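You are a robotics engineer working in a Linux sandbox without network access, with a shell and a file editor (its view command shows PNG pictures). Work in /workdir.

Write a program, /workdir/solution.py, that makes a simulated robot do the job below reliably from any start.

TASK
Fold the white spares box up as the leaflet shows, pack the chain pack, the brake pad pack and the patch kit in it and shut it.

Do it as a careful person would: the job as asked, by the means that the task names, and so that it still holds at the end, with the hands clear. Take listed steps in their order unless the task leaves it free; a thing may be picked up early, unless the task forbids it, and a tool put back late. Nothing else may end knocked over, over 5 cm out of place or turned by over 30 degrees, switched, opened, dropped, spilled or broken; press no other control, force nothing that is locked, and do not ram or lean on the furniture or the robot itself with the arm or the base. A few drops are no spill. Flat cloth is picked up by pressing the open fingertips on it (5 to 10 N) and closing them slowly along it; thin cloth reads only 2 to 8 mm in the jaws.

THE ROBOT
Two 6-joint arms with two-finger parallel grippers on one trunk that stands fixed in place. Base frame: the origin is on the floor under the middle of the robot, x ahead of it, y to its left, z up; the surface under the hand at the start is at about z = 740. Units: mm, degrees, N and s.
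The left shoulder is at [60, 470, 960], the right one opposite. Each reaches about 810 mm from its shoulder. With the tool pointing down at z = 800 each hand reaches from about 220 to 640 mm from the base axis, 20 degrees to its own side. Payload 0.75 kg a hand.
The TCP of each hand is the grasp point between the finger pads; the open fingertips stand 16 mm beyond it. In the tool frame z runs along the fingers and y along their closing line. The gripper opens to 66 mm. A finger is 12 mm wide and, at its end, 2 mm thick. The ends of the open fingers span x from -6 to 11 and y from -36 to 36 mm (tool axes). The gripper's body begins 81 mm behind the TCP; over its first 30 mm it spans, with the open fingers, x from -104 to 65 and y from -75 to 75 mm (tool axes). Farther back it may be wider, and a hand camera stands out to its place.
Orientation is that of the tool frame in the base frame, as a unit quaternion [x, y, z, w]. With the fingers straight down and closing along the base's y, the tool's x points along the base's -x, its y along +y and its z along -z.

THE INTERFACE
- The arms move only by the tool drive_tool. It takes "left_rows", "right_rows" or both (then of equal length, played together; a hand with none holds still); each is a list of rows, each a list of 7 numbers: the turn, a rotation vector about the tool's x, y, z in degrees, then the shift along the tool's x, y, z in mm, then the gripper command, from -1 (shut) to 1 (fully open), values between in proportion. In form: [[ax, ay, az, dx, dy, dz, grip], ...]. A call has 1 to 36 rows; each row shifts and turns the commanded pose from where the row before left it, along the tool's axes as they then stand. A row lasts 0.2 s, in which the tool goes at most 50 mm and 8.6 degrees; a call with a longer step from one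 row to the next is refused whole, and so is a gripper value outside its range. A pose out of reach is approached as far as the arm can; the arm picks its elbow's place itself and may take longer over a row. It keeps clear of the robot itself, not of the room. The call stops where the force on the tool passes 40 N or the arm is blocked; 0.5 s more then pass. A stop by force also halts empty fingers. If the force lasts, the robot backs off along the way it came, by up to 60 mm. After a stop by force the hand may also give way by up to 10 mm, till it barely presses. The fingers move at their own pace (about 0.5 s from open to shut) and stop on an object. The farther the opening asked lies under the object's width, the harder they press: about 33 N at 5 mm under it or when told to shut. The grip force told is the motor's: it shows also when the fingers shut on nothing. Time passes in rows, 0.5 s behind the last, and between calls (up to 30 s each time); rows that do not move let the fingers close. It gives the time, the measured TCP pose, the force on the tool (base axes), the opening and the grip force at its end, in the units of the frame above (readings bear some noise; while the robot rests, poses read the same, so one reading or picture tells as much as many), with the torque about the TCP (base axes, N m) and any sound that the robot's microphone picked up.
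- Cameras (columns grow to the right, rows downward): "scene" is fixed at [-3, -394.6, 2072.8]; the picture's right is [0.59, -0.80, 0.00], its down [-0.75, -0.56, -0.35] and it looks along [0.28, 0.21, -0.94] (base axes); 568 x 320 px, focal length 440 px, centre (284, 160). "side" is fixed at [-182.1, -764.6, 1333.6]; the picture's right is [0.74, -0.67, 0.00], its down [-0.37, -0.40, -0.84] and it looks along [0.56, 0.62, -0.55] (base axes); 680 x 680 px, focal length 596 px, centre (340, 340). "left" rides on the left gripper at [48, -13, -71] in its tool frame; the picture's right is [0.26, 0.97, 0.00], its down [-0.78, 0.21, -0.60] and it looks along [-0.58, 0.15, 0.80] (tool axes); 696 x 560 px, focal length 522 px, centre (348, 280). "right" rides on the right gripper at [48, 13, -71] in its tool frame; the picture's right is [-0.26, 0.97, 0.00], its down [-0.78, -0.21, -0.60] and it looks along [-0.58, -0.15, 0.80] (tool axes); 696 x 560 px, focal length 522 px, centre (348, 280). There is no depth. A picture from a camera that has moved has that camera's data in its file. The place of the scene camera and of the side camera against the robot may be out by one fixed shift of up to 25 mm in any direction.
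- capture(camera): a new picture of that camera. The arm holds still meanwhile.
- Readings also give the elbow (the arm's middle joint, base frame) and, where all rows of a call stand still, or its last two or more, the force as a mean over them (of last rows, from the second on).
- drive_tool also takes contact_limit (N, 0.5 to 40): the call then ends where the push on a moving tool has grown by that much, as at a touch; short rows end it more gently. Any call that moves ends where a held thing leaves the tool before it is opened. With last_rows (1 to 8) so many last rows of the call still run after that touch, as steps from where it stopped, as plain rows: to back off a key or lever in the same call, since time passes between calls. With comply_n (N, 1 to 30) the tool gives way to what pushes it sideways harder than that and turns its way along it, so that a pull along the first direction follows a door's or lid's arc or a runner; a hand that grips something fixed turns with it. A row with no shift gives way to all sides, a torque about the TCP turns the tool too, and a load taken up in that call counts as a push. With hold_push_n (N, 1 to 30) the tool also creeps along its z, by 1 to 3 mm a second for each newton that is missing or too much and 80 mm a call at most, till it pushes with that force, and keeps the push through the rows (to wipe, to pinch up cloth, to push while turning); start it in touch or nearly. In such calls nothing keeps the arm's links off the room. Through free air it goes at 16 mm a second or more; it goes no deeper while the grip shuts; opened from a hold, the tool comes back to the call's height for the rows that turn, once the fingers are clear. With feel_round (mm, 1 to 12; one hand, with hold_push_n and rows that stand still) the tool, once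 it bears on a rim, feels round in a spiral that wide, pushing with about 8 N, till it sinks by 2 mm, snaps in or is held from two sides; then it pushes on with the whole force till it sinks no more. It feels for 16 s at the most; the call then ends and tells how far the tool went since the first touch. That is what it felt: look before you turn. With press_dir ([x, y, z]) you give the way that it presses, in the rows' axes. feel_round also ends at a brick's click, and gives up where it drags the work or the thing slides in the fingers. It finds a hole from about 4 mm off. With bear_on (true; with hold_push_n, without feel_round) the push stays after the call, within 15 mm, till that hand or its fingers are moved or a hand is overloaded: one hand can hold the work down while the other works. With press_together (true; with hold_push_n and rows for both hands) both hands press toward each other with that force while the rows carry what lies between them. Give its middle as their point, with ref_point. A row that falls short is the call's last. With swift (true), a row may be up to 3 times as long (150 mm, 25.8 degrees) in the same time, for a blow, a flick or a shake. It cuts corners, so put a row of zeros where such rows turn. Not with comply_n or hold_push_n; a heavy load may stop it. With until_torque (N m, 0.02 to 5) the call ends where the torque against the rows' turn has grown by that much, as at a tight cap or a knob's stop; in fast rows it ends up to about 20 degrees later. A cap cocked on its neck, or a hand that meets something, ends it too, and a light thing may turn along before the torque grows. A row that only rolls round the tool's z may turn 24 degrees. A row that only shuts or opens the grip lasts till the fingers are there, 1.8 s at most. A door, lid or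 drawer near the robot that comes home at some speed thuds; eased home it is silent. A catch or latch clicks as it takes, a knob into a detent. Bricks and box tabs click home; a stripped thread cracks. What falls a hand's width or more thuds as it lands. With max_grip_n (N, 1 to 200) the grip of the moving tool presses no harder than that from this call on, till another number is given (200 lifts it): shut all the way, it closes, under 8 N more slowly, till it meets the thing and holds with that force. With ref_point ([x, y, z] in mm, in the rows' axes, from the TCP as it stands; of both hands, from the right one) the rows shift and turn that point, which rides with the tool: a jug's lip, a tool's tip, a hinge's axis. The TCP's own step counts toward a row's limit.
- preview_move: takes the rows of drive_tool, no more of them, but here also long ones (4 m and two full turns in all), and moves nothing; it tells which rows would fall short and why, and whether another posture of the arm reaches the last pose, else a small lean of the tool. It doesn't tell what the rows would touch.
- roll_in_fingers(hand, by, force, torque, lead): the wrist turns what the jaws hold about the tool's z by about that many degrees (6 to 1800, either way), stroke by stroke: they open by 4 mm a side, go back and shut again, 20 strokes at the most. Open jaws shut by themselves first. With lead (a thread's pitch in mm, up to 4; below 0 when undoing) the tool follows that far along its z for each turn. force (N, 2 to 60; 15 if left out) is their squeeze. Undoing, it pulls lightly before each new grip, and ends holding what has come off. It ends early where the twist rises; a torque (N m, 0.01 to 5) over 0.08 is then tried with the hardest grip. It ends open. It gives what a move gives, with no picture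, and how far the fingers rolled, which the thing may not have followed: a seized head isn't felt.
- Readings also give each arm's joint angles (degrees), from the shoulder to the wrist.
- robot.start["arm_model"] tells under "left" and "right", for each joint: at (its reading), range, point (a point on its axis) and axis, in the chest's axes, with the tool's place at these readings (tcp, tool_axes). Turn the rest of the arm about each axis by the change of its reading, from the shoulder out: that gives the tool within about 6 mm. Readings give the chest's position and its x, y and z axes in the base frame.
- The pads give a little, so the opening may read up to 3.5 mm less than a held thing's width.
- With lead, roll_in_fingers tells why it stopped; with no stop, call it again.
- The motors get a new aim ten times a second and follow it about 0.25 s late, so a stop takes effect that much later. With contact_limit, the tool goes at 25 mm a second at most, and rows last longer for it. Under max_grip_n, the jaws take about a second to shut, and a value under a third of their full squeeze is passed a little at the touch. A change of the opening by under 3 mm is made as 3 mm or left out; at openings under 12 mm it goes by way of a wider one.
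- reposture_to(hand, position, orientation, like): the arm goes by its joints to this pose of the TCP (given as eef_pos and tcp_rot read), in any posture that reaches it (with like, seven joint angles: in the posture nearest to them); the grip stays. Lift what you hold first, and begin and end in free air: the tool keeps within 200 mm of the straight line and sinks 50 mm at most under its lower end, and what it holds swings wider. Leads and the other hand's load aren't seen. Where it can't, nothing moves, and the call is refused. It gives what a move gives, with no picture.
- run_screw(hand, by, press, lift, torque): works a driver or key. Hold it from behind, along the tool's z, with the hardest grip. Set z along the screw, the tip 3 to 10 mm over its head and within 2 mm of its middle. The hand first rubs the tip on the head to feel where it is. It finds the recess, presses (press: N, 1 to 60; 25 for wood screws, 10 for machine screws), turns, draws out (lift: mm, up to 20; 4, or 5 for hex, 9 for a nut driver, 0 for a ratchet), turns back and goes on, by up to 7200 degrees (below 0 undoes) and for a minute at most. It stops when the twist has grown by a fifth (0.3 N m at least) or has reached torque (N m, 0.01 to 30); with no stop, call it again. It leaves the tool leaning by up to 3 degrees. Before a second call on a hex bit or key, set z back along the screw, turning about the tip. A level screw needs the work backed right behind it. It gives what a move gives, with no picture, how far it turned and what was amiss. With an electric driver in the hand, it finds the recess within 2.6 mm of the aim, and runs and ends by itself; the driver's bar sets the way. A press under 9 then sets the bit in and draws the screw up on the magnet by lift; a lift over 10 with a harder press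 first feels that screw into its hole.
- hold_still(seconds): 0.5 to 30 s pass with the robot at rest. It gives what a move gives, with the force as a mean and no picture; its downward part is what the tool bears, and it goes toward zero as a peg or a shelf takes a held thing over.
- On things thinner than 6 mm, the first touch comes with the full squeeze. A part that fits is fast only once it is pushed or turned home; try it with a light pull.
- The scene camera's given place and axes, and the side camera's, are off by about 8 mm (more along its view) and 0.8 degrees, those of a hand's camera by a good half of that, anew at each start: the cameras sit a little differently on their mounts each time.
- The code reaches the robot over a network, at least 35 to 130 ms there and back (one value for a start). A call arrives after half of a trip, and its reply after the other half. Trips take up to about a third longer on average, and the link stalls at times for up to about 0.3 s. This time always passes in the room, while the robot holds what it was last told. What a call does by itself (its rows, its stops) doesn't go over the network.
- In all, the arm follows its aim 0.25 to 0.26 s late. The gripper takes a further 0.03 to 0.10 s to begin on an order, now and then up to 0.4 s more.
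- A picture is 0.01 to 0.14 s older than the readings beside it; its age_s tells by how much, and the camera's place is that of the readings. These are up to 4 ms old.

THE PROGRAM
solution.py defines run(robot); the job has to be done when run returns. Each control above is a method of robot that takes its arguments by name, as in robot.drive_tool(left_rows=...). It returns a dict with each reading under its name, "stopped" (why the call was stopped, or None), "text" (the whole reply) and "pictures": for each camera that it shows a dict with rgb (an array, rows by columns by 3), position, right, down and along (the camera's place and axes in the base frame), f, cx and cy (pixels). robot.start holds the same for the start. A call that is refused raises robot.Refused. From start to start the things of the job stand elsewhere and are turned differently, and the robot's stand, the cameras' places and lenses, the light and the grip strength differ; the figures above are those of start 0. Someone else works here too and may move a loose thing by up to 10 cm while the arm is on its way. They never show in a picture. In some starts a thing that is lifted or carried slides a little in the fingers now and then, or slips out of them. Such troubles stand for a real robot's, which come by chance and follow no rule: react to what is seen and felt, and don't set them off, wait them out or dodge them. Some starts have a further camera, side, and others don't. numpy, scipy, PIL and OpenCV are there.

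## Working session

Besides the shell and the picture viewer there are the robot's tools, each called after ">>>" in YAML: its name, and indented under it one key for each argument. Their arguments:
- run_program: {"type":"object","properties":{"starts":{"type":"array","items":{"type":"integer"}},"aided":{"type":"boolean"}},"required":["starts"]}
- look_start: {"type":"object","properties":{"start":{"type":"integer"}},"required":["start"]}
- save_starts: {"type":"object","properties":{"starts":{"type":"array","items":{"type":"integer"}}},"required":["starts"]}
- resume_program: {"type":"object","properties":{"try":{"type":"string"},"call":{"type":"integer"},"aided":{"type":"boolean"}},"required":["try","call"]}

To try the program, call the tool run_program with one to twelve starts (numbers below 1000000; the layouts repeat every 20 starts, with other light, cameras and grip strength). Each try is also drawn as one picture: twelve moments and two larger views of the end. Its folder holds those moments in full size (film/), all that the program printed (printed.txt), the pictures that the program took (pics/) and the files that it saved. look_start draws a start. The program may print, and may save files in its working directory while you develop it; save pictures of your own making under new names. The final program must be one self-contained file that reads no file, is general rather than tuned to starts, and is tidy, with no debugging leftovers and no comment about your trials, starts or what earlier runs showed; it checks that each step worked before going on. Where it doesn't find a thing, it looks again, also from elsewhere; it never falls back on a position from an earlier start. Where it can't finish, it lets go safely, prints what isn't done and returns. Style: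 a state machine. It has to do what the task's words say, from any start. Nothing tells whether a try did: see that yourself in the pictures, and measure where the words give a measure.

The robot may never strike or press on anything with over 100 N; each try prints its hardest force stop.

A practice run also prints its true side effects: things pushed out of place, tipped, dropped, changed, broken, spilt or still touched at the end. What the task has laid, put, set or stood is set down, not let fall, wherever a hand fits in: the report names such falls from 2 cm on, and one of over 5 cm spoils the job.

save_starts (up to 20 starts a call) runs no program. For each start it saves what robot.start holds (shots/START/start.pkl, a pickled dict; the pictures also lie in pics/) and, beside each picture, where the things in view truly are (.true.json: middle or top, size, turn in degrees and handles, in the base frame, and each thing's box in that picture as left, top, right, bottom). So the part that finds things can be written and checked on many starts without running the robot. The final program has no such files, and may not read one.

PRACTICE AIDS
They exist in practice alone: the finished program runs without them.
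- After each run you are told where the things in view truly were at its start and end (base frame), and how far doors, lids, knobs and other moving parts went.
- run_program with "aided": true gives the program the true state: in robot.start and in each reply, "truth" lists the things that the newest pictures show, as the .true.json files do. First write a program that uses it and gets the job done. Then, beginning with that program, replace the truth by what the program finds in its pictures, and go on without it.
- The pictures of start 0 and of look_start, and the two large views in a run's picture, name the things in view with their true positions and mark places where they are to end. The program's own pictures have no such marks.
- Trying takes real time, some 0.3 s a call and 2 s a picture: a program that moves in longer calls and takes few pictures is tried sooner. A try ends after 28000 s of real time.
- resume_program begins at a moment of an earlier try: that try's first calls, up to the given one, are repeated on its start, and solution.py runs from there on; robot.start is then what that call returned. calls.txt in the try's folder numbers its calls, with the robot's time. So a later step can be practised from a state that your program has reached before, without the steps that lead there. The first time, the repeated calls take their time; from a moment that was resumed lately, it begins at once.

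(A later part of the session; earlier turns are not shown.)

```bash
cd /workdir/dev; cat e_hinge.py; cat f_folds.py
```

```text
# ---------------------------------------------------------------- working a crease

LENGTH = {"far side": 53.5, "near side": 53.5, "far wing": 45.2, "near wing": 45.2, "flap": 46.0, "inner": 55.4,
          "front": 61.0}
GRASP_AT = {"far side": (0, 30, -30), "near side": (0, 30, -30), "far wing": (17,), "near wing": (-17,),
            "flap": (0, 30, -30), "inner": (0,), "front": (0,)}
SET_SHARE = 0.6                 # of the angle at which a crease is held for some seconds, this much stays
LEVEL = -2.8                    # the lean at which one open fingertip stands on card and the other on the bench


def creases_of(name):
    """The two creases of the front wall's rim lie so close together that they are worked as one."""
    return ("rim", "inner") if name == "inner" else (name,)


def bend(box, name):
    return sum(box[crease] for crease in creases_of(name))


def sprung_back(name, peak):
    return max(0.0, 0.577 * (peak - 14.8 * len(creases_of(name))))


class Hinge:
    """The plane across a crease: `out` along the unfolded panel, `up` from its parent, `along` the crease."""

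    def __init__(self, box, name, along=0.0, flip=1, slant=0.0):
        first = creases_of(name)[0]
        point, self.axis = box.crease(first)
        self.up = box.placed[PANELS[first][0]][0][:, 2]
        self.out = np.cross(self.up, self.axis)
        self.origin = point + self.axis * along + self.out * (RIM / 2 if name == "inner" else 0)
        self.outer, self.inner, self.slant = flip, -flip, slant

    def at(self, out, up):
        return self.origin + self.out * out + self.up * up

    def polar(self, radius, angle):
        return self.at(radius * cos(angle), radius * sin(angle))

    def axes(self, lean):
        """Fingers that close across the crease, the hand leaning toward the parent by this angle."""
        across = self.out * cos(lean) + self.up * sin(lean)
        return rot(across, self.slant) @ frame(self.out * sin(lean) - self.up * cos(lean), self.outer * across)

    def thumb(self, inset, lean, gap, height=0.0, press=0.0, pull=0.0, **options):
        """The inner fingertip on the parent panel, this far from the crease."""
        return Pose(self.at(-inset, CARD / 2 + height), self.axes(lean), gap, self.inner,
                    -self.up * press - self.out * pull, **options)


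def gap_on_edge(length, inset, angle, lean):
    """The opening at which the outer finger keeps the hold that it took on the edge of a panel at this angle."""
    depth = length * sin(angle)
    across = depth + inset * sin(lean)
    return inset * cos(lean) + np.sqrt(max(0.0, length ** 2 - across ** 2)) - 0.1 * depth


def fold_over_path(length, angle, goal):
    """The thumb's inset, and the leans and openings that take the outer fingertip round the crease toward the goal."""
    inset = min(length + 5, FULL_GAP - 5.5 - length * (cos(angle) - 0.1 * sin(angle)))
    first, last = FULL_GAP - inset, np.clip(0.55 * inset, 17, 26)
    path, peak = [], angle
    for turn in np.linspace(0, goal, 17)[1:]:
        radius = first + (last - first) * min(1, turn / 90)
        tip = vec(inset + radius * cos(turn) + CARD / 2 * sin(turn), radius * sin(turn) - CARD / 2 * (1 + cos(turn)))
        lean, gap = np.degrees(np.arctan2(tip[1], tip[0])), min(FULL_GAP, np.linalg.norm(tip))
        edge = vec(inset + length * cos(turn), length * sin(turn))
        if lean > 48 or gap < 14 or edge @ (cos(lean) - 0.1 * sin(lean), sin(lean) + 0.1 * cos(lean)) < 2:
            break
        path.append((lean, gap))
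        peak = turn
    return inset, path, peak


def swung(box, angle):
    """The box with its lid swung up by this angle: the back wall takes most of it until it stands upright."""
    lid = max(angle - 90, angle / 5.5)
    return box.but({"back": angle - lid, "lid": lid})


def pinch(box, panel, spot, toward, flip, gap=0.0, sink=0.0, **options):
    """A finger on each face of a panel, their tips at a spot of the flat blank and pointing `toward` in its plane."""
    R = box.placed[panel][0]
    return Pose(box.at(*spot, CARD / 2, panel) - sink * EZ, frame(R @ vec(*toward, 0), flip * R[:, 2]), gap, **options)


def backed_off(pose, distance, pace=25.0):
    return pose.shifted(-distance * pose.R[:, 2], pace)


def leaning(hand, tip, tilt, spin=0.0):
    """Fingers that point down and, by this tilt, away from the hand's shoulder."""
    away = unit((tip - SHOULDER[hand]) * (1, 1, 0))
    return frame(away * sin(tilt) - EZ * cos(tilt), np.cross(EZ, away)) @ rot(EZ, spin)


# ---------------------------------------------------------------- folding

SAFE = BENCH + 115              # fingertips at this height pass over everything but the raised lid
STATION = vec(390, -222)        # here the right hand reaches every edge of the blank, clear of stand and leaflet


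class Folds:
    """The ways of folding a crease and of moving the blank."""

    def __init__(self, body, sight):
        self.body, self.sight, self.arms = body, sight, body.arms

    def approach(self, hand, plan, ways, height=100):
        """Picks the easiest way for plan(box, *way), looks from above its first pose, and returns that way."""
        costs = []
        for toll, *way in ways:
            poses = plan(self.sight.box, *way)
            costs.append(toll + self.arms[hand].strain([poses[0].shifted(height * EZ)] + poses))
        if min(costs) == np.inf:
            raise Setback("the place is out of reach")
        way = ways[int(np.argmin(costs))][1:]
        log(f'[{min(costs):.0f}', *way, ']') #dev
        self.body.travel(hand, plan(self.sight.box, *way)[0].shifted(height * EZ), SAFE)
        self.sight.look(hand)
        return way

    def over_crease(self, name, plan):
        ways = [(abs(along) / 3 + 4 * abs(slant), along, flip, slant)
                for along in GRASP_AT[name] for flip in (1, -1) for slant in (0, 10, -10)]
        way = self.approach("right", lambda box, *way: plan(Hinge(box, name, *way), bend(box, name)), ways)
        return Hinge(self.sight.box, name, *way), bend(self.sight.box, name)

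    def expect(self, name, angle, doubt=8):
        for crease in creases_of(name):
            self.sight.expect(crease, angle / len(creases_of(name)), doubt / len(creases_of(name)))

    def thumb_stroke(self, name):
        """One fingertip pins the parent panel, the other nips the free edge, and the hand rolls about the first."""
        arm, work, length = self.arms["right"], self.body.work, LENGTH[name]
        top, press = 44, 22
        hinge, angle = self.over_crease(name, lambda h, _: [h.thumb(8, LEVEL, FULL_GAP), h.thumb(8, top, 40)])
        margin, aside = (-1.5, 12 + angle / 5) if name == "front" else (4.5, angle / 5)
        inset = min(FULL_GAP - margin - gap_on_edge(length, 0, angle, 0), 11 + angle / 3)
        gap = gap_on_edge(length, inset, angle, LEVEL)
        wide = min(FULL_GAP, gap + 5 + angle / 8)
        self.sight.stirred(6, 1.5)
        self.body.move("right", hinge.thumb(inset - aside, LEVEL, wide, (70 if name == "front" else 22) + length * sin(angle)),
                       hinge.thumb(inset - aside, LEVEL, wide, 10, pace=12), hinge.thumb(inset, LEVEL, wide, 6, pace=6))
        work("right", hinge.thumb(inset, LEVEL, wide, pace=4), hinge.thumb(inset, LEVEL, wide, press=press))
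        log(f'F{arm.force[2]:.0f}') #dev
        press += np.clip(27 - arm.force[2], -8, 10)
        work("right", hinge.thumb(inset, LEVEL, gap, press=press, grip=wide), hinge.thumb(inset, LEVEL, gap, press=press, grip=gap - 14),
             max_grip_n=12)
        slid = gap - arm.gap
        log(f'{angle:.0f}:g?{gap:.0f}'); where(self, hinge, name) #dev
        leans = np.r_[np.linspace(LEVEL, 14, 7)[1:], np.linspace(14, top, 6)[1:]]
        gaps = [gap_on_edge(length, inset, angle, lean) - slid for lean in leans]
        work("right", *(hinge.thumb(inset, lean, g, press=press - lean / 6, grip=max(0, g - 9)) for lean, g in zip(leans, gaps)))
        where(self, hinge, name) #dev
        peak = top + np.degrees(np.arcsin(min(1, (inset - slid) * sin(top) / length + sin(angle))))
        held = arm.squeeze > 5 or angle > 20
        self.expect(name, max(angle, sprung_back(name, peak)) if held else angle + 4)
        work("right", hinge.thumb(inset, top, arm.gap, press=5, grip=arm.gap),
             *(hinge.thumb(inset, top - 10 * t, arm.gap + (FULL_GAP - arm.gap) * t, press=4) for t in (0.25, 0.5, 0.75, 1, 1)),
             hinge.thumb(inset, top - 15, FULL_GAP, 15), hinge.thumb(inset, 5, FULL_GAP, 60), max_grip_n=200)

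    def fold_over(self, name, goal):
        """One fingertip pins the parent panel while the other goes round the crease, behind the raised panel."""
        def plan(hinge, angle):
            inset, path, _ = fold_over_path(LENGTH[name], angle, goal)
            return [hinge.thumb(inset, lean, gap, press=16) for lean, gap in [(0, FULL_GAP)] + path]
        hinge, angle = self.over_crease(name, plan)
        inset, path, peak = fold_over_path(LENGTH[name], angle, goal)
        poses = plan(hinge, angle)
        self.sight.stirred(6, 1.5)
        self.expect(name, max(angle, SET_SHARE * (peak - 10)))
        self.body.move("right", hinge.thumb(inset - 8, 0, FULL_GAP, 60), hinge.thumb(inset - 8, 0, FULL_GAP, 15, pace=15),
                       hinge.thumb(inset, 0, FULL_GAP, 7, pace=6))
        self.body.work("right", hinge.thumb(inset, 0, FULL_GAP, pace=4), *poses, poses[-1], max_grip_n=200)
        self.body.dwell(9)
        log(f'a{inset:.0f} pk{peak:.0f}'); where(self, hinge, name) #dev
        self.body.work("right", *(hinge.thumb(inset, lean, gap, press=8) for lean, gap in path[-2:5:-2]),
                       hinge.thumb(inset, 15, FULL_GAP, press=4), hinge.thumb(inset, 5, FULL_GAP, 60))

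    def pinch_and_lean(self, name, goal, lift=-4.0):
        """Takes a raised panel by its faces and swings it about its crease."""
        radius = 22

        def held(hinge, angle, gap=0.0, sink=0.0, **options):
            return Pose(hinge.polar(radius, angle) + sink * EZ, hinge.axes(angle - 90), gap, **options)

        def plan(hinge, angle):
            lean = np.clip(angle - 62, -30, 0)
            tip = hinge.at(LENGTH[name] * cos(angle) + 9 + (LENGTH[name] * sin(angle) - 19) * np.tan(np.radians(lean)), 19)
            return [Pose(tip, hinge.axes(lean), 50, hinge.outer), held(hinge, lean + 90, pace=5),
                    held(hinge, lean + 90, sink=-2, grip=0)] + [
                held(hinge, a, sink=lift * min(1, (a - lean - 90) / 40), grip=0, pace=14) for a in np.linspace(lean + 95, goal, 6)]
        hinge, angle = self.over_crease(name, plan)
        poses = plan(hinge, angle)
        self.sight.stirred(8, 2.5)
        self.body.move("right", backed_off(poses[0], 55), backed_off(poses[0], 0, 12))
        self.body.work("right", *poses[1:3], max_grip_n=200)
        where(self, hinge, name) #dev
        if not 0.8 < self.arms["right"].gap < 6:
            raise Setback(f"the {name} is not between the fingers")
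        self.body.work("right", *poses[3:])
        self.body.dwell(14)
        where(self, hinge, name) #dev
        rest = SET_SHARE * goal
        self.sight.expect(name, rest, 8)
        self.body.work("right", *(held(hinge, a, grip=0, pace=14) for a in np.linspace(goal, rest + 5, 4)),
                       held(hinge, rest + 5, grip=24))
        self.body.move("right", backed_off(held(hinge, rest + 5, 24), 60))

    def shove(self, target, spot=(0, 0)):
        """Drags the blank to a place by pressing on its base."""
        def plan(box, spin):
            R, start = rot(EZ, spin) @ DOWN, box.at(*spot, CARD)
            shift = np.r_[target - box.origin[:2], 0]
            drag = 6 * unit(shift)
            return [Pose(start, R, 0), Pose(start, R, 0, push=-12 * EZ), Pose(start + shift, R, 0, push=drag - 12 * EZ, pace=12),
                    Pose(start + shift, R, 0, push=-3 * EZ)]
        poses = plan(self.sight.box, *self.approach("right", plan, [(abs(s) / 10, s) for s in (0, 90, -90)]))
        self.body.move("right", poses[0].shifted(10 * EZ))
        self.body.work("right", poses[0].shifted(0, 5), *poses[1:])
        for name, value in zip("xy", target):
            self.sight.expect(name, value, 6)
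        self.sight.stirred(0, 2)
        self.body.move("right", poses[-1].shifted(70 * EZ))

    def take(self, hand, pose, shut):
        """Slides the open fingers onto a panel and shuts them."""
        self.body.move(hand, backed_off(pose, 45), backed_off(pose, 0, 12))
        self.body.work(hand, Pose(shut.tip(), shut.R, 14, pace=6), Pose(shut.tip(), shut.R, 14, grip=0), max_grip_n=200)
        self.arms[hand].aim = shut
        log(f'g{self.arms[hand].gap:.1f}') #dev
        if not 0.8 < self.arms[hand].gap < 7:
            raise Setback("the card is not between the fingers")

    def let_go(self, hand, pose, gap=20):
        self.body.work(hand, pose, Pose(pose.tip(), pose.R, gap, grip=gap))
        self.body.move(hand, backed_off(Pose(pose.tip(), pose.R, gap), 55))

    def carry(self, x, y, yaw):
        """Moves the box on the bench by one of its side walls."""
        def plan(box, s, along, flip, slant):
            name = "far side" if s > 0 else "near side"
            def hold(box, **options):
                return pinch(box, name, (s * 126, along), (-s * cos(slant), sin(slant)), flip, **options)
            held = box.but({name: max(box[name], 80)})
            there = held.but({"x": x, "y": y, "yaw": yaw})
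            return [hold(box.but({name: (box[name] + held[name]) / 2}), gap=32), hold(held, grip=0), hold(there, grip=0, pace=12)]
        ways = [(abs(slant) + abs(along) / 4 + 20 * (along > 0), s, along, flip, slant) for s in (1, -1) for along in (-40, 0, 40)
                for flip in (1, -1) for slant in (0, 15, 30) if self.sight.box["far side" if s > 0 else "near side"] > 55]
        way = self.approach("right", plan, ways)
        beside, held, there = plan(self.sight.box, *way)
        self.sight.stirred(6, 2)
        self.take("right", beside, held)
        for name, value, doubt in (("x", x, 5), ("y", y, 5), ("yaw", yaw, 2.5)):
            self.sight.expect(name, value, doubt)
        self.let_go("right", there, 30)

    def hold_down(self, hand, spot, panel="base", force=12, tilts=(0, 10, 20, 30)):
        """Leaves a hand's shut fingertips pressing on a flat panel."""
        def plan(box, tilt, spin):
            tip = box.at(*spot, CARD, panel)
            return [Pose(tip, leaning(hand, tip, tilt, spin), 0)]
        way = self.approach(hand, plan, [(k * 10 + abs(spin) / 3, tilt, spin) for k, tilt in enumerate(tilts) for spin in (0, 90, -90)])
        pose, = plan(self.sight.box, *way)
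        self.body.move(hand, pose.shifted(12 * EZ))
        self.body.work(hand, pose.shifted(0, 5), Pose(pose.tip(), pose.R, 0, push=-force * EZ))

    def lift_off(self, hand, height=70):
        self.body.move(hand, self.arms[hand].aim.shifted(height * EZ))

    def fold_ear(self, name):
        """Takes an ear by its top edge and turns it well past the right angle, since it springs back."""
        side, goal = PANELS[name][0], 150 if "front" in name else 158
        s, t = (1 if "far" in name else -1), (1 if "front" in name else -1)

        def plan(box, upright, flip):
            def hold(wall, angle, **options):
                return pinch(box.but({side: wall, name: angle}), name, (s * 137, t * (EAR_V + 33)), (-s, 0), flip, **options)
            wall = max(upright, box[side])
            return [hold((box[side] + wall) / 2, box[name], gap=30)] + [
                hold(wall, angle, grip=0, pace=20) for angle in np.r_[np.linspace(box[name], goal, 9), 125, 105, 90]]
        way = self.approach("right", plan, [(abs(upright - 80), upright, flip) for upright in (80, 87) for flip in (1, -1)])
        beside, *held = plan(self.sight.box, *way)
        self.sight.stirred(2, 0.7)
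        self.take("right", beside, held[0])
        self.sight.expect(name, 87, 6)
        self.body.work("right", *held[1:-3])
        self.body.dwell(9)
        log(f'{self.body.robot.T[name]:.0f} g{self.arms["right"].gap:.1f}') #dev
        self.body.work("right", *held[-3:-1])
        self.let_go("right", held[-1])

    def pin(self, spot, panel, gap, leans, force=16):
        """Leaves the right hand's fingertips pressing on a flat panel, side by side, the hand leaning toward the lid."""
        def plan(box, lean):
            return [Pose(box.but({"front": 0}).at(*spot, CARD, panel), frame(box.v * sin(lean) - EZ * cos(lean), box.u), gap)]
        pose, = plan(self.sight.box, *self.approach("right", plan, [(20 * k, lean) for k, lean in enumerate(leans)]))
        self.body.move("right", pose.shifted(12 * EZ))
        self.body.work("right", pose.shifted(0, 5), Pose(pose.tip(), pose.R, pose.gap, push=-force * EZ))

    def lever_inner_wall(self, goal, along):
        """A finger of the left hand goes under the inner wall and levers it over, which bends the rim first."""
        def bent(box, angle):
            rim = np.clip(angle - 34, angle / 3, 90)
            return box.but({"rim": rim, "inner": angle - rim})

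        def plan(box, flip, slant):
            hinge, first = Hinge(box, "inner", along, flip, slant), max(0, bend(box, "inner") - 25)
            R, poses = hinge.axes(-41), []
            for angle in np.linspace(first, goal, 11):
                tip = bent(box, angle).at(along, HALF_V + WALL + RIM + 33 + 9 * min(1, angle / 100), 0, "inner")
                tip[2] = max(tip[2], BENCH + 3)
                gap = FULL_GAP - (40 * min(1, angle / 65) if along else 0)
                poses.append(Pose(tip, R, gap, hinge.outer, 3 * (hinge.up * cos(angle) - hinge.out * sin(angle)) * (angle > first), pace=8))
            return [poses[0].shifted(36 * hinge.out + 11 * hinge.up), poses[0].shifted(27 * hinge.out, 6)] + poses
        poses = plan(self.sight.box, *self.approach("left", plan, [(abs(slant), flip, slant) for flip in (1, -1) for slant in (0, -10, -20)]))
        self.sight.stirred(4, 2)
        self.body.move("left", *poses[:2])
        def show(): T = self.body.robot.T; log(f"{T['front']:.0f},{T['rim']:.0f},{T['inner']:.0f}") #dev
        self.body.work("left", *poses[2:8], max_grip_n=200)
        show() #dev
        self.body.work("left", *poses[8:])
        show() #dev
        self.body.dwell(8)
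        show(); self.body.robot.capture(camera='side') #dev
        for name in creases_of("inner"):
            self.sight.expect(name, SET_SHARE * bent(self.sight.box, goal)[name], 6)
        self.body.work("left", *poses[-2:-9:-1], backed_off(poses[-8], 45))
        self.lift_off("left")

    def roll_front(self):
        """The left hand pushes the front wall up, turns the inner wall down over the ears and squeezes its tabs home."""
        def plan(box, along, flip, slant):
            hinge, steepest = Hinge(box, "front", along, flip), -46
            poses = [Pose(box.but({"front": angle}).at(along, HALF_V + 34, 0, "front"), hinge.axes(steepest), FULL_GAP,
                          hinge.outer, -3 * hinge.out * (angle > 70), pace=12) for angle in np.linspace(box["front"] - 14, 84, 8)]
            for t in np.linspace(0, 1, 10):
                turned = bend(box, "inner") + (155 - bend(box, "inner")) * t + 40 * t * (1 - t)
                rim = box["rim"] + (90 - box["rim"]) * t
                rolled = box.but({"front": 81 + 7 * t ** 2, "rim": rim, "inner": turned - rim})
                behind = rolled.at(along, HALF_V + 30 - 16 * t, 0, "front")
                across = behind - rolled.at(along, HALF_V + WALL + RIM + 40 + 5 * t, 0, "inner")
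                hinge.slant, lean = slant * t, np.degrees(np.arctan2(across @ hinge.up, across @ hinge.out))
                poses.append(Pose(behind, hinge.axes(np.clip(lean, steepest, -2)), max(14, np.linalg.norm(across)), hinge.outer,
                                  -2 * hinge.out - 6 * t * hinge.up, pace=6))
            return [poses[0].shifted(35 * hinge.out + 12 * hinge.up)] + poses
        ways = [(abs(slant), -20, 1, slant) for slant in (0, -10, -20)]
        way = self.approach("left", plan, ways)
        poses = plan(self.sight.box, *way)
        self.sight.stirred(5, 2)
        self.body.move("left", poses[0])
        self.body.work("left", *poses[1:], max_grip_n=200)
        def show(k): T = self.body.robot.T; log(f"{k}:{T['front']:.0f},{T['rim']:.0f},{T['inner']:.0f}/g{arm.gap:.1f}", self.body.heard) #dev
        hinge, arm = Hinge(self.sight.box, "front", *way), self.arms["left"]
        show(0) #dev

        def astride(height, lean, gap, **options):
            return Pose(hinge.at(CARD / 2, height), hinge.axes(lean), gap, hinge.outer, **options)
        self.body.work("left", astride(8, -8, 36, pace=5), astride(4, -4, 40, pace=3, push=-3 * EZ), astride(4, -4, 40, pace=3))
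        self.body.work("left", astride(6, -2, 30, pace=3), *[astride(6, -2, 24, grip=0, pace=3)] * 2)
        show(1) #dev
        for _ in range(6):
            if arm.gap < 9.5:
                break
            for lean in (-18, -2):
                self.body.work("left", astride(8, lean, arm.gap, grip=0, pace=6))
            show(2) #dev
        for name in ("front", "rim", "inner"):
            self.sight.expect(name, 89, 2 if arm.gap < 9.5 else 25)
        self.let_go("left", astride(8, -2, 10, grip=0), 24)

    def raise_lid(self):
        """A finger goes under the flap and swings the lid up, until the back wall has stood upright for a while."""
        def plan(box, flip, slant):
            hinge, bent = Hinge(box, "back", 0, flip, slant), box.but({"flap": max(50, box["flap"] + 14)})
            arc = [swung(bent, angle).at(0, FLAP_V - 17, 0, "flap") for angle in np.linspace(box["back"] + box["lid"], 116, 14)]
            points = [(box.at(0, FLAP_V - 62, 14, "lid"), 25), (box.at(0, FLAP_V - 48, 4, "lid"), 6)] + [(point, 11) for point in arc]
            return [Pose(point, hinge.axes(-41), FULL_GAP, hinge.outer, pace=pace) for point, pace in points]
        ways = [(abs(slant), flip, slant) for flip in (1, -1) for slant in (0, 15, -15)]
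        poses = plan(self.sight.box, *self.approach("right", plan, ways))
        self.body.move("right", *poses[:2])
        self.sight.expect("back", 36, 8)
        self.sight.expect("lid", 5, 6)
        self.sight.stirred(4, 2)
        self.body.work("right", *poses[2:], max_grip_n=200)
        self.body.dwell(10)
        log(brief(self.body.robot.T)); self.body.robot.capture(camera='side') #dev
        self.body.work("right", *poses[-2:-10:-1])
        self.body.move("right", backed_off(poses[-9], 50))

    def swing_lid(self, goal, along=0):
        """The right fingertips, side by side, push the lid up from behind. Returns the poses passed."""
        def plan(box, lean, flip, turn):
            R = rot(EZ, turn) @ frame(box.v * sin(lean) - EZ * cos(lean), flip * box.u)
            arc = [swung(box, angle).at(along, FLAP_V + 22, 0, "lid") for angle in np.linspace(box["back"] + box["lid"] - 8, goal, 14)]
            return [Pose(arc[0] - 65 * box.v, R, 30)] + [Pose(point, R, 30, pace=14) for point in arc]
        ways = [(2 * abs(lean - 55) + abs(turn) + 20 * (flip < 0), lean, flip, turn)
                for lean in (55, 45) for flip in (1, -1) for turn in (0, -15)]
        poses = plan(self.sight.box, *self.approach("right", plan, ways))
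        self.body.move("right", poses[0])
        self.sight.expect("back", 89, 3)
        self.sight.expect("lid", goal - 89, 4)
        self.sight.stirred(4, 2)
        self.body.work("right", *poses[1:8], max_grip_n=200)
        log(brief(self.body.robot.T)) #dev
        self.body.work("right", *poses[8:])
        log('\n', brief(self.body.robot.T)); self.body.robot.capture(camera='side') #dev
        return poses

    def tuck_flap(self):
        """The left fingertips take the lid over by its flap, and fold that in while the right hand backs the box."""
        def plan(box, lean):
            R = frame(-box.v * sin(lean) - EZ * cos(lean), -box.u)
            rest = box["flap"]
            path = [(box["lid"] - 6, rest, 0), (63, rest + 8, 1), (64, (rest + 112) / 2, 3), (66, 108, 6), (72, 108, 6), (78, 104, 6)]
            return [Pose(box.but({"lid": lid, "flap": flap}).at(0, FLAP_V - 24, 0, "flap"), R, 40, push=-push * box.v - 2 * EZ * (push > 0), pace=6)
                    for lid, flap, push in path]
        poses = plan(self.sight.box, *self.approach("left", plan, [(abs(lean - 38), lean) for lean in (30, 38)], 50))
        def show(k): self.body.robot.capture(camera='side'); T = self.body.robot.T; log('\n', k, brief({k: T[k] for k in ('x','y','yaw','tilt','back','lid','flap','far wing','near wing')}), self.arms['left'].force, self.arms['right'].force, self.body.heard) #dev
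        self.body.move("left", poses[0])
        self.body.work("left", poses[1])
        show(1) #dev
        box, R = self.sight.box, self.arms["right"].aim.R
        stop = Pose(box.at(0, -HALF_V - 3, 38), R, 30, pace=5)
        self.body.move("right", self.arms["right"].aim.shifted(20 * EZ - 10 * box.v), stop.shifted(85 * EZ - 25 * box.v), stop.shifted(-15 * box.v))
        self.body.work("right", stop)
        show(2) #dev
        self.body.work("left", *poses[2:4])
        show(3) #dev
        self.body.work("left", *poses[4:])
        show(4) #dev
        self.sight.expect("lid", 80, 4)
        self.sight.expect("flap", 98, 4)
        self.body.move("left", poses[-1].shifted(25 * box.v + 8 * EZ, 10), poses[-1].shifted(25 * box.v + 60 * EZ))
        show(5) #dev
        top = Pose(box.at(0, 50, WALL + CARD), poses[0].R, 40, pace=8)
        self.body.move("left", top.shifted(55 * EZ))
        self.body.work("left", top, Pose(top.tip(), top.R, 40, push=-10 * EZ))
        self.body.dwell(5)
        show(6) #dev
        self.body.move("left", top.shifted(60 * EZ))
        self.body.move("right", stop.shifted(-30 * box.v), stop.shifted(-30 * box.v + 100 * EZ))
        self.body.dwell(5)
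        show(7) #dev
```

```bash
cd /workdir/dev; cat b_vision.py b_wpacks.py d_sight.py
```

```text
# ---------------------------------------------------------------- pictures

def sample(image, pixels, order=1):
    return map_coordinates(image, [pixels[..., 1] - 0.5, pixels[..., 0] - 0.5], order=order, cval=np.nan)


class View:
    """A picture with its camera's pose, which is uncertain by `doubt` (mm, degrees) about `pivot`."""

    def __init__(self, picture, R, position, pivot=None, doubt=(3.0, 0.5)):
        self.rgb = picture["rgb"].astype(np.float32)
        self.f, self.centre = picture["f"], vec(picture["cx"], picture["cy"])
        self.R0, self.position0 = R, np.asarray(position, float)
        self.pivot = self.position0 if pivot is None else pivot
        self.doubt = np.repeat(np.asarray(doubt, float), 3)
        self.hidden = np.zeros(self.rgb.shape[:2], np.float32)
        self.card = cv2.GaussianBlur(np.log(self.rgb[..., 2] + 25), (0, 0), 0.8)
        self.correct(np.zeros(6))

    def correct(self, error):
        self.error = error
        turn = from_rotvec(error[3:])
        self.R = turn @ self.R0
        self.position = self.pivot + turn @ (self.position0 - self.pivot) + error[:3]

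    def project(self, points):
        c = (points - self.position) @ self.R
        return self.centre + self.f * c[..., :2] / np.maximum(c[..., 2:], 1.0)

    def on_plane(self, pixels, z):
        pixels = (np.asarray(pixels, float) - self.centre) / self.f
        rays = np.concatenate([pixels, np.ones(pixels.shape[:-1] + (1,))], -1) @ self.R.T
        return self.position + rays * (z - self.position[2]) / rays[..., 2:]

    def hide(self, parts, margin):
        """Marks what these convex parts cover."""
        mask = np.zeros(self.hidden.shape, np.uint8)
        for part in parts:
            depth = (part - self.position) @ self.R[:, 2] - 8
            ahead, behind = np.flatnonzero(depth > 0), np.flatnonzero(depth <= 0)
            if len(ahead):
                cuts = [part[i] + (part[j] - part[i]) * depth[i] / (depth[i] - depth[j]) for i in ahead for j in behind]
                pixels = self.project(np.vstack([part[ahead], *cuts])).clip(-2e4, 2e4)
                cv2.fillConvexPoly(mask, cv2.convexHull(pixels.astype(np.int32)), 1)
        self.hidden = np.maximum(self.hidden, cv2.dilate(mask, np.ones((2 * margin + 1,) * 2, np.uint8)))

    def shows(self, pixels):
        return sample(self.hidden, pixels, 0) == 0


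def edge_peaks(image, pixels, normals, reach, polarity):
    """The three strongest steps along each normal: their offsets and strengths."""
    offsets = np.arange(-reach - 1, reach + 1.1, 0.5 if reach < 12 else 1.0)
    step = offsets[1] - offsets[0]
    slope = np.gradient(sample(image, pixels[:, None] + normals[:, None] * offsets[:, None]), step, axis=1)
    slope = np.nan_to_num(np.where(polarity[:, None] == 0, abs(slope), slope * polarity[:, None]))
    before, here, after = slope[:, :-2], slope[:, 1:-1], slope[:, 2:]
    peaks = np.where((here > before) & (here >= after) & (here > 0), here, 0)
    best = np.argsort(-peaks, axis=1)[:, :3]
    before, here, after, strength = (np.take_along_axis(a, best, 1) for a in (before, here, after, peaks))
    shift = 0.5 * (before - after) / np.minimum(before - 2 * here + after, -1e-9)
    return offsets[1:-1][best] + step * shift.clip(-1, 1), strength


# ---------------------------------------------------------------- where a hand's camera really sits

MOUNT = {hand: (frame(vec(-0.5772, -0.153 * s, 0.8021), vec(-0.7753, -0.2057 * s, -0.5971)), vec(48.1, 12.7 * s, -70.7))
         for hand, s in MIRROR.items()}
FINGER_EDGES = [((5.8, 0.18, 16.68), (-0.7, 0.08, 16.48)), ((7.8, 3.1, 14.7), (13.7, 14.7, -13.3)),
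                ((-3.1, 0.3, 14.0), (-14.7, 3.5, -18.6))]


def find_mount(hand, picture, gap):
    """The camera's pose in the tool frame, from the outlines of the open fingers, and the share that fits."""
    t = np.linspace(0, 1, 12)[:, None]
    points = np.vstack([np.add(a, np.subtract(b, a) * t) for a, b in FINGER_EDGES]) + (0, gap / 2, 0)
    along = np.repeat([unit(np.subtract(b, a)) for a, b in FINGER_EDGES], len(t), 0)
    points, along = (np.vstack([a * (1, -1, 1), a]) for a in (points, along))
    view = View(picture, *MOUNT[hand], doubt=(3.5, 0.4))
    bright = cv2.GaussianBlur(np.log(view.rgb.max(2) + 25), (0, 0), 0.8)
    pixels = view.project(points)
    middles = np.repeat(pixels.reshape(2, -1, 2).mean(1), len(points) // 2, 0)
    normals = unit((view.project(points + 0.1 * along) - pixels)[:, ::-1] * (-1, 1))
    normals *= np.sign(((pixels - middles) * normals).sum(1))[:, None]
    coarse = cv2.GaussianBlur(bright, (0, 0), 2.5)
    shifts = cuboid(*[np.arange(-12, 12.1, 1.0)] * 3)
    tried = view.project(points[::2] - shifts[:, None])
    steps = np.nan_to_num(sample(coarse, tried + 4 * normals[::2]) - sample(coarse, tried - 4 * normals[::2]))
    view.correct(np.r_[shifts[np.tanh(3 * steps).sum(1).argmax()], 0, 0, 0])
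    for reach in (10, 5, 3):
        pixels = view.project(points)
        offsets, strength = edge_peaks(bright, pixels, normals, reach, np.ones(len(points)))
        found = pixels + normals * offsets[:, :1]
        for _ in range(4):
            miss = ((found - view.project(points)) * normals).sum(1)
            weight = (strength[:, 0] > 0.02) / (1 + (4 * miss / reach) ** 2) ** 2 / 0.4 ** 2
            J = view_jacobian(view, points, pixel_gradient(view, points, normals))
            H = J.T @ (J * weight[:, None]) + np.diag(view.doubt ** -2)
            view.correct(view.error + np.linalg.solve(H, J.T @ (weight * miss) - view.error / view.doubt ** 2))
    return (view.R, view.position), np.mean((abs(miss) < 1.2) & (strength[:, 0] > 0.02))


def pixel_gradient(view, points, normals):
    """How far each point's picture moves along its normal when the point moves."""
    c = (points - view.position) @ view.R
    inward = -(normals * c[:, :2]).sum(1) / c[:, 2]
    return np.column_stack([normals, inward]) * (view.f / c[:, 2:]) @ view.R.T


def view_jacobian(view, points, gradient):
    return -np.hstack([gradient, np.radians(np.cross(points - view.pivot, gradient))])


# ---------------------------------------------------------------- fitting the box to pictures

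def make_edge_points():
    """Points along the panels' outlines: panel, flat place, outward direction and the crease they lie on, if any."""
    rows = []
    for index, (name, (_, _, _, outline)) in enumerate(PANELS.items()):
        creases = [c for c in CREASES if c == name or PANELS[c][0] == name]
        for loop in [outline] + (SLOTS if name == "base" else []):
            for a, b in zip(loop, np.roll(loop, -1, 0)):
                length, along = np.linalg.norm(b - a), unit(b - a)
                on = [c for c in creases if max(abs(np.cross(vec(*p, CARD / 2) - PANELS[c][1], PANELS[c][2])[2])
                                                for p in (a, b)) < 0.1]
                if length > 8:
                    for t in np.linspace(3, length - 3, max(2, int(length / 5))):
                        rows.append((index, *(a + along * t), along[1], -along[0], CREASES.index(on[0]) if on else -1))
    rows = np.array(rows)
    flat = np.column_stack([rows[:, 1:3], np.full(len(rows), CARD / 2)])
    return rows[:, 0].astype(int), flat, np.column_stack([rows[:, 3:5], np.zeros(len(rows))]), rows[:, 5].astype(int)


EDGE_PANEL, EDGE_FLAT, EDGE_OUT, EDGE_CREASE = make_edge_points()


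def carries(crease, panel):
    return panel is not None and (panel == crease or carries(crease, PANELS[panel][0]))


CARRIED = {crease: np.array([carries(crease, panel) for panel in PANELS]) for crease in CREASES}


def inside(outline, points):
    a, b = outline, np.roll(outline, -1, 0)
    x, y = points[:, :1], points[:, 1:2]
    crosses = (a[:, 1] > y) != (b[:, 1] > y)
    return (crosses & (x < a[:, 0] + (y - a[:, 1]) * (b[:, 0] - a[:, 0]) / (b[:, 1] - a[:, 1] + 1e-9))).sum(1) % 2 == 1


def first_hit(box, eye, targets):
    """For each ray from the eye through a target: how far beyond the target it meets card, and which panel."""
    distance = np.linalg.norm(targets - eye, axis=1)
    rays = (targets - eye) / distance[:, None]
    nearest, which = np.full(len(targets), np.inf), np.full(len(targets), -1)
    for index, (name, (R, t)) in enumerate(box.placed.items()):
        start, local = (eye - t) @ R, rays @ R
        outline = PANELS[name][3]
        for w in (0, CARD):
            length = (w - start[2]) / np.where(abs(local[:, 2]) < 1e-6, 1e-6, local[:, 2])
            spot = start[:2] + local[:, :2] * length[:, None]
            hit = (length > 0) & (length < nearest) & (spot > outline.min(0)).all(1) & (spot < outline.max(0)).all(1)
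            hit[hit] = inside(outline, spot[hit])
            if name == "base":
                hit[hit] = ~(inside(SLOTS[0], spot[hit]) | inside(SLOTS[1], spot[hit]))
            nearest[hit], which[hit] = length[hit], index
    return nearest - distance, which


def place(box, panels, flat):
    R, t = (np.array(a)[panels] for a in zip(*box.placed.values()))
    return np.einsum("nij,nj->ni", R, flat) + t


class Edges:
    """The outlines of the box's faces that a view should show."""

    def __init__(self, box, view, everywhere=False):
        panel, flat, out, crease = EDGE_PANEL, EDGE_FLAT, EDGE_OUT, EDGE_CREASE
        middle = place(box, panel, flat)
        outward = place(box, panel, flat + out) - middle
        up = place(box, panel, flat + EZ) - middle
        to_eye = unit(view.position - middle)
        facing = (up * to_eye).sum(1)
        flat = flat + EZ * (np.sign(facing) * CARD / 2)[:, None]
        points = place(box, panel, flat)
        pixels = view.project(points)
        keep = (abs(facing) > 0.06) & ((points - view.position) @ view.R[:, 2] > 20) & (crease < 0)
        keep &= everywhere | view.shows(pixels)
        panel, flat, points, pixels, outward, up, to_eye = (a[keep] for a in (panel, flat, points, pixels, outward, up, to_eye))
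        normals = unit((view.project(points + np.cross(up, outward)) - pixels)[:, ::-1] * (-1, 1))
        normals *= np.sign(((view.project(points + outward) - pixels) * normals).sum(1))[:, None]
        clear = first_hit(box, view.position, points - 0.6 * outward)[0] > -1.0
        across = unit(outward - to_eye * (outward * to_eye).sum(1)[:, None])
        beyond, behind = first_hit(box, view.position, points + 1.2 * across)
        cut_face = (outward * to_eye).sum(1) > 0.3
        clear &= beyond > -2.0
        clear &= (behind < 0) | (behind == panel) | (beyond > 4) | cut_face
        self.polarity = np.where((behind < 0) | cut_face, -1, 0)[clear]
        self.panel, self.flat, self.points, self.outward, self.pixels, self.normals = (
            a[clear] for a in (panel, flat, points, across, pixels, normals))


def box_jacobian(box, panels, points, gradient):
    columns = [gradient, np.radians(np.cross(points - box.origin, gradient))]
    for name in CREASES:
        point, axis = box.crease(name)
        columns.append(np.radians((np.cross(axis, points - point) * gradient).sum(1)) * CARRIED[name][panels])
    return np.column_stack(columns)


def search_bench(box, view, reach, turn, step):
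    """The place on the bench, within this reach and turn, where the box's outline fits the picture best."""
    edges = Edges(box, view, everywhere=True)
    chosen = np.flatnonzero(edges.polarity)
    chosen = chosen[::max(1, len(chosen) // 120)]
    points, outward = edges.points[chosen] - box.origin, edges.outward[chosen]
    depth = max(100.0, (box.origin - view.position) @ view.R[:, 2])
    blurred = cv2.GaussianBlur(view.card, (0, 0), max(0.8, 0.45 * step * view.f / depth))
    blurred[view.hidden > 0] = np.nan
    offsets = np.arange(-(reach // step), reach // step + 1) * step
    shifts = cuboid(offsets, offsets, (0,))
    best = (-np.inf, None)
    turn_step = step / 3.5
    for angle in np.arange(-(turn // turn_step), turn // turn_step + 1) * turn_step:
        R = rot(EZ, angle)
        within, without = (sample(blurred, view.project(box.origin + (points + side * outward) @ R.T + shifts[:, None]), 0)
                           for side in (-step, step))
        scores = np.nan_to_num(np.tanh(4 * (within - without)) - 0.25).sum(1)
        if scores.max() > best[0]:
            best = (scores.max(), vec(*shifts[scores.argmax(), :2], angle))
    return best[1]


BOX_VALUES = Box.POSE + CREASES
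CAMERAS = HANDS + ("scene", "side")
OF_CAMERA = {name: slice(len(BOX_VALUES) + 6 * k, len(BOX_VALUES) + 6 * k + 6) for k, name in enumerate(CAMERAS)}


def box_of(values):
    return Box(**dict(zip(BOX_VALUES, values)))


class Fit:
    """Refines a belief (the box's values and the cameras' errors, with their covariance) on one picture's edges.

    `basis` turns a change of the camera's six values into a change of the view's pose.
    """

    def __init__(self, values, covariance, view, camera, basis, start, reaches):
        count, own = len(values), OF_CAMERA[camera]
        prior = np.diag(np.r_[np.zeros(count), view.doubt ** -2.0])
        prior[:count, :count] = np.linalg.inv(covariance)
        x = np.r_[start - values, np.zeros(6)]
        self.box = box_of(start)
        view.correct(basis @ x[own])
        for reach in reaches:
            edges = Edges(self.box, view)
            offsets, strength = edge_peaks(view.card, edges.pixels, edges.normals, reach, edges.polarity)
            ends = edges.pixels[:, None] + edges.normals[:, None] * offsets[..., None]
            strength = np.where(view.shows(ends), np.clip((strength - 0.006) / 0.03, 0, 1), 0)
            slack = 0.4 * view.f / np.linalg.norm(edges.points - view.position, axis=1)
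            for scale in reach * vec(0.6, 0.45, 0.33, 0.25, 0.2):
                points = place(self.box, edges.panel, edges.flat)
                misses = offsets - ((view.project(points) - edges.pixels) * edges.normals).sum(1)[:, None]
                spread = np.hypot(scale, slack)
                weights = strength / (1 + (misses / spread[:, None]) ** 2) ** 2
                best = weights.argmax(1)[:, None]
                miss, weight, seen = (np.take_along_axis(a, best, 1)[:, 0] for a in (misses, weights, strength))
                weight = weight / (2 * spread) ** 2
                gradient = pixel_gradient(view, points, edges.normals)
                J = np.zeros((len(points), count + 6))
                J[:, :len(BOX_VALUES)] = box_jacobian(self.box, edges.panel, points, gradient)
                J[:, count:] = view_jacobian(view, points, gradient)
                J[:, own] = J[:, count:] @ basis
                H = prior + J.T @ (J * weight[:, None])
                x = x + np.linalg.solve(H, J.T @ (weight * miss) - prior @ x)
                self.box = box_of(values + x[:count])
                view.correct(basis @ x[own] + x[count:])
        self.values, self.covariance = values + x[:count], np.linalg.inv(H)[:count, :count]
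        self.edges, self.hit = edges, (abs(miss) < 1.0 + 1.5 * slack) & (seen > 0.1)
        self.surprise = x @ prior @ x
        outline = edges.polarity != 0
        self.count = int(self.hit[outline].sum())
        self.share = self.count / max(1, outline.sum())

    def support(self, panel):
        """How many edge points of what hangs on this crease were found, and how many were looked for."""
        hit = self.hit[CARRIED[panel][self.edges.panel]]
        return int(hit.sum()), len(hit)


# ---------------------------------------------------------------- finding the packs

PACKS = {"chain pack": vec(105, 52, 20), "patch kit": vec(75, 36, 19), "brake pad pack": vec(70, 48, 18)}
BOARD, FLOOR = BENCH + 9, BENCH + CARD


class Pack:
    """A pack that lies flat: the middle of its underside, and the direction of its length."""

    def __init__(self, name, foot, yaw, score=0.0):
        self.name, self.size, self.foot, self.yaw, self.score = name, PACKS[name], foot, yaw, score
        self.R = rot(EZ, yaw)

    def corners(self):
        return self.foot + cuboid((-0.5, 0.5), (-0.5, 0.5), (0, 1)) * self.size @ self.R.T

    def outline(self, eye):
        """Points on the edges seen from the eye, the way out of the pack at each, and which lie on its silhouette."""
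        points, outward, rim = [], [], []
        for axis, side in ((0, 1), (0, -1), (1, 1), (1, -1)):
            out, along = side * self.R[:, axis], self.R[:, 1 - axis]
            line = self.foot + out * self.size[axis] / 2 + along * self.size[1 - axis] * np.linspace(-0.44, 0.44, 10)[:, None]
            face_shows = unit(eye - line[5]) @ out > 0.12
            for height in (self.size[2], 0)[:1 + face_shows]:
                points += list(line + height * EZ)
                outward += [out] * len(line)
                rim += [height == 0 or not face_shows] * len(line)
        return np.array(points), np.array(outward), np.array(rim)


def tint(view, name):
    """How much each pixel has this pack's colour (0 to 1), and the picture in logarithms."""
    logs = cv2.GaussianBlur(np.log(view.rgb + 12), (0, 0), 0.8)
    r, g, b = np.moveaxis(logs, 2, 0)
    lead = {"chain pack": np.minimum(b - r, 2 * (b - g) + 0.05) - 0.04, "patch kit": g - np.maximum(r, b) - 0.12,
            "brake pad pack": r - g - 1.5 * np.maximum(g - b, 0) - 0.06}[name]
    return np.clip(lead / 0.3, 0, 1) * (view.hidden == 0), logs


def spot_pack(view, name):
    """Where on the bench this pack's colour is thickest, or None."""
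    grid = cuboid(np.arange(170, 720, 3.0), np.arange(-560, 560, 3.0), (BOARD + 12,))
    share = np.nan_to_num(sample(tint(view, name)[0], view.project(grid)))
    rows = len(np.unique(grid[:, 0]))
    share = cv2.GaussianBlur(share.reshape(rows, -1), (0, 0), PACKS[name][0] / 12).ravel()
    return grid[share.argmax()] if share.max() > 0.04 else None


def fit_pack(view, name, spot, levels):
    """The pack near this spot whose edges and colour fit the picture best, lying at one of these levels."""
    colour, logs = tint(view, name)
    layers = np.dstack([logs, colour])
    layers[view.hidden > 0] = np.nan

    def best(pack, step, steps, turns):
        blurred = np.pad(cv2.GaussianBlur(layers, (0, 0), 0.4 * step * view.f / np.linalg.norm(spot - view.position)),
                         ((1, 1), (1, 1), (0, 0)), constant_values=np.nan)
        shifts = cuboid(*[step * np.arange(-steps, steps + 1)] * 2, (0,))
        found = []
        for turn in turns:
            points, outward, rim = Pack(name, pack.foot, pack.yaw + turn).outline(view.position)
            pixels = (view.project(points + side * outward + shifts[:, None]).astype(int) + 1 for side in (-step - 0.3, step + 0.3))
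            within, without = (blurred[p[..., 1].clip(0, blurred.shape[0] - 1), p[..., 0].clip(0, blurred.shape[1] - 1)] for p in pixels)
            edge = np.tanh(2 * np.linalg.norm((within - without)[..., :3], axis=2))
            scores = np.nan_to_num(edge + 0.5 * within[..., 3] - without[..., 3] * rim, nan=0.3).mean(1)
            found.append(Pack(name, pack.foot + shifts[scores.argmax()], pack.yaw + turn, scores.max()))
        return max(found, key=lambda p: p.score)

    def at_level(pack, level):
        ray = pack.foot + pack.size[2] * EZ - view.position
        return Pack(name, pack.foot + ray * (level - pack.foot[2]) / ray[2], pack.yaw)
    rough = best(Pack(name, vec(*spot[:2], levels[0]), 0), 3.0, int(PACKS[name][0] / 7.5), np.arange(0, 180, 6))
    closer = (best(at_level(rough, level), 1.3, 4, np.arange(-4.5, 5, 1.5)) for level in levels)
    return max((best(pack, 0.6, 2, (-0.8, 0, 0.8)) for pack in closer), key=lambda p: p.score)


# ---------------------------------------------------------------- keeping track of the box

class Sight:
    """What is believed of the box, of the arms' joint offsets and of the fixed cameras' errors."""

    def __init__(self, body):
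        self.body = body
        doubts = np.r_[500, 500, 0.5, 0.05, 0.05, 180, np.full(len(CREASES), 0.1),
                       np.tile(vec(0.6, 1.0, 1.0, 2.5, 2.5, 2.5), 2), np.tile(vec(15, 15, 18, 0.8, 0.8, 0.8), 2)]
        self.values, self.covariance = np.zeros(len(doubts)), np.diag(doubts ** 2)
        self.values[:3] = 400, -200, BENCH
        self.mounts = dict(MOUNT)
        self.last_q = {hand: arm.read_q for hand, arm in body.arms.items()}

    @property
    def box(self):
        return box_of(self.values)

    def doubt(self, name):
        k = BOX_VALUES.index(name)
        return np.sqrt(self.covariance[k, k])

    def expect(self, name, value, doubt):
        """Forgets what was known of a value of the box in favour of this guess."""
        k = BOX_VALUES.index(name)
        self.covariance[k], self.covariance[:, k] = 0, 0
        self.values[k], self.covariance[k, k] = value, doubt ** 2

    def stirred(self, shift, turn):
        """Allows for the box having slid by about this much."""
        for name, doubt in (("x", shift), ("y", shift), ("yaw", turn)):
            k = BOX_VALUES.index(name)
            self.covariance[k, k] += doubt ** 2

    def learn_mount(self, hand):
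        picture = self.body.robot.capture(camera=hand)["pictures"][hand]
        mount, share = find_mount(hand, picture, self.body.arms[hand].gap)
        if share > 0.6:
            self.mounts[hand] = mount
        return share > 0.6

    def view(self, camera):
        """A new picture, posed as believed, and how that pose follows the camera's six values."""
        picture = self.body.robot.capture(camera=camera)["pictures"][camera]
        return self.posed(camera, picture)

    def posed(self, camera, picture):
        if camera in HANDS:
            arm = self.body.arms[camera]
            p, R = chain(camera, arm.q)[:2]
            turn, place_in_tool = self.mounts[camera]
            view = View(picture, R @ turn, p + R @ place_in_tool, p, (0.4, 0.15))
            basis = jacobian(camera, arm.q)
        else:
            error = self.values[OF_CAMERA[camera]]
            axes = np.column_stack([picture[key] for key in ("right", "down", "along")])
            view = View(picture, from_rotvec(error[3:]) @ axes, picture["position"] + error[:3], doubt=(0.3, 0.02))
            basis = np.eye(6)
        for hand, arm in self.body.arms.items():
            p, R = chain(hand, arm.q)[:2]
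            parts = gripper_parts(hand, arm.gap)
            if hand == camera:
                view.hide([part @ R.T + p for part in parts[:4]], 8)
            else:
                view.hide([part @ R.T + p for part in parts] + arm_parts(hand, arm.q), 10 if camera in HANDS else 4)
        return view, basis

    def drift(self, hand):
        """The offsets change a little with the posture."""
        q = self.body.arms[hand].read_q
        k = np.arange(len(self.values))[OF_CAMERA[hand]]
        self.covariance[k, k] += (min(1.0, abs(q - self.last_q[hand]).max() / 40) * vec(0.05, 0.1, 0.1, 0.3, 0.3, 0.3)) ** 2
        self.last_q[hand] = q

    def accept(self, fit):
        self.values, self.covariance = fit.values, fit.covariance
        for hand, arm in self.body.arms.items():
            arm.recalibrate(self.values[OF_CAMERA[hand]])

    def fit(self, camera, view, basis, search=None, reaches=(24, 12, 6, 3)):
        start = self.values.copy()
        if search:
            view.correct(np.zeros(6))
            start[[0, 1, 5]] += search_bench(self.box, view, *search)
        return Fit(self.values, self.covariance, view, camera, basis, start, reaches)

    def look(self, camera, search=None, reaches=(24, 12, 6, 3)):
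        """Updates the belief from a new picture; returns the fit if the picture bears it out."""
        if camera in HANDS:
            self.drift(camera)
        view, basis = self.view(camera)
        fit = self.fit(camera, view, basis, search, reaches)
        if fit.count >= 25 and fit.share >= 0.7:
            self.accept(fit)
            return fit
        return None
```

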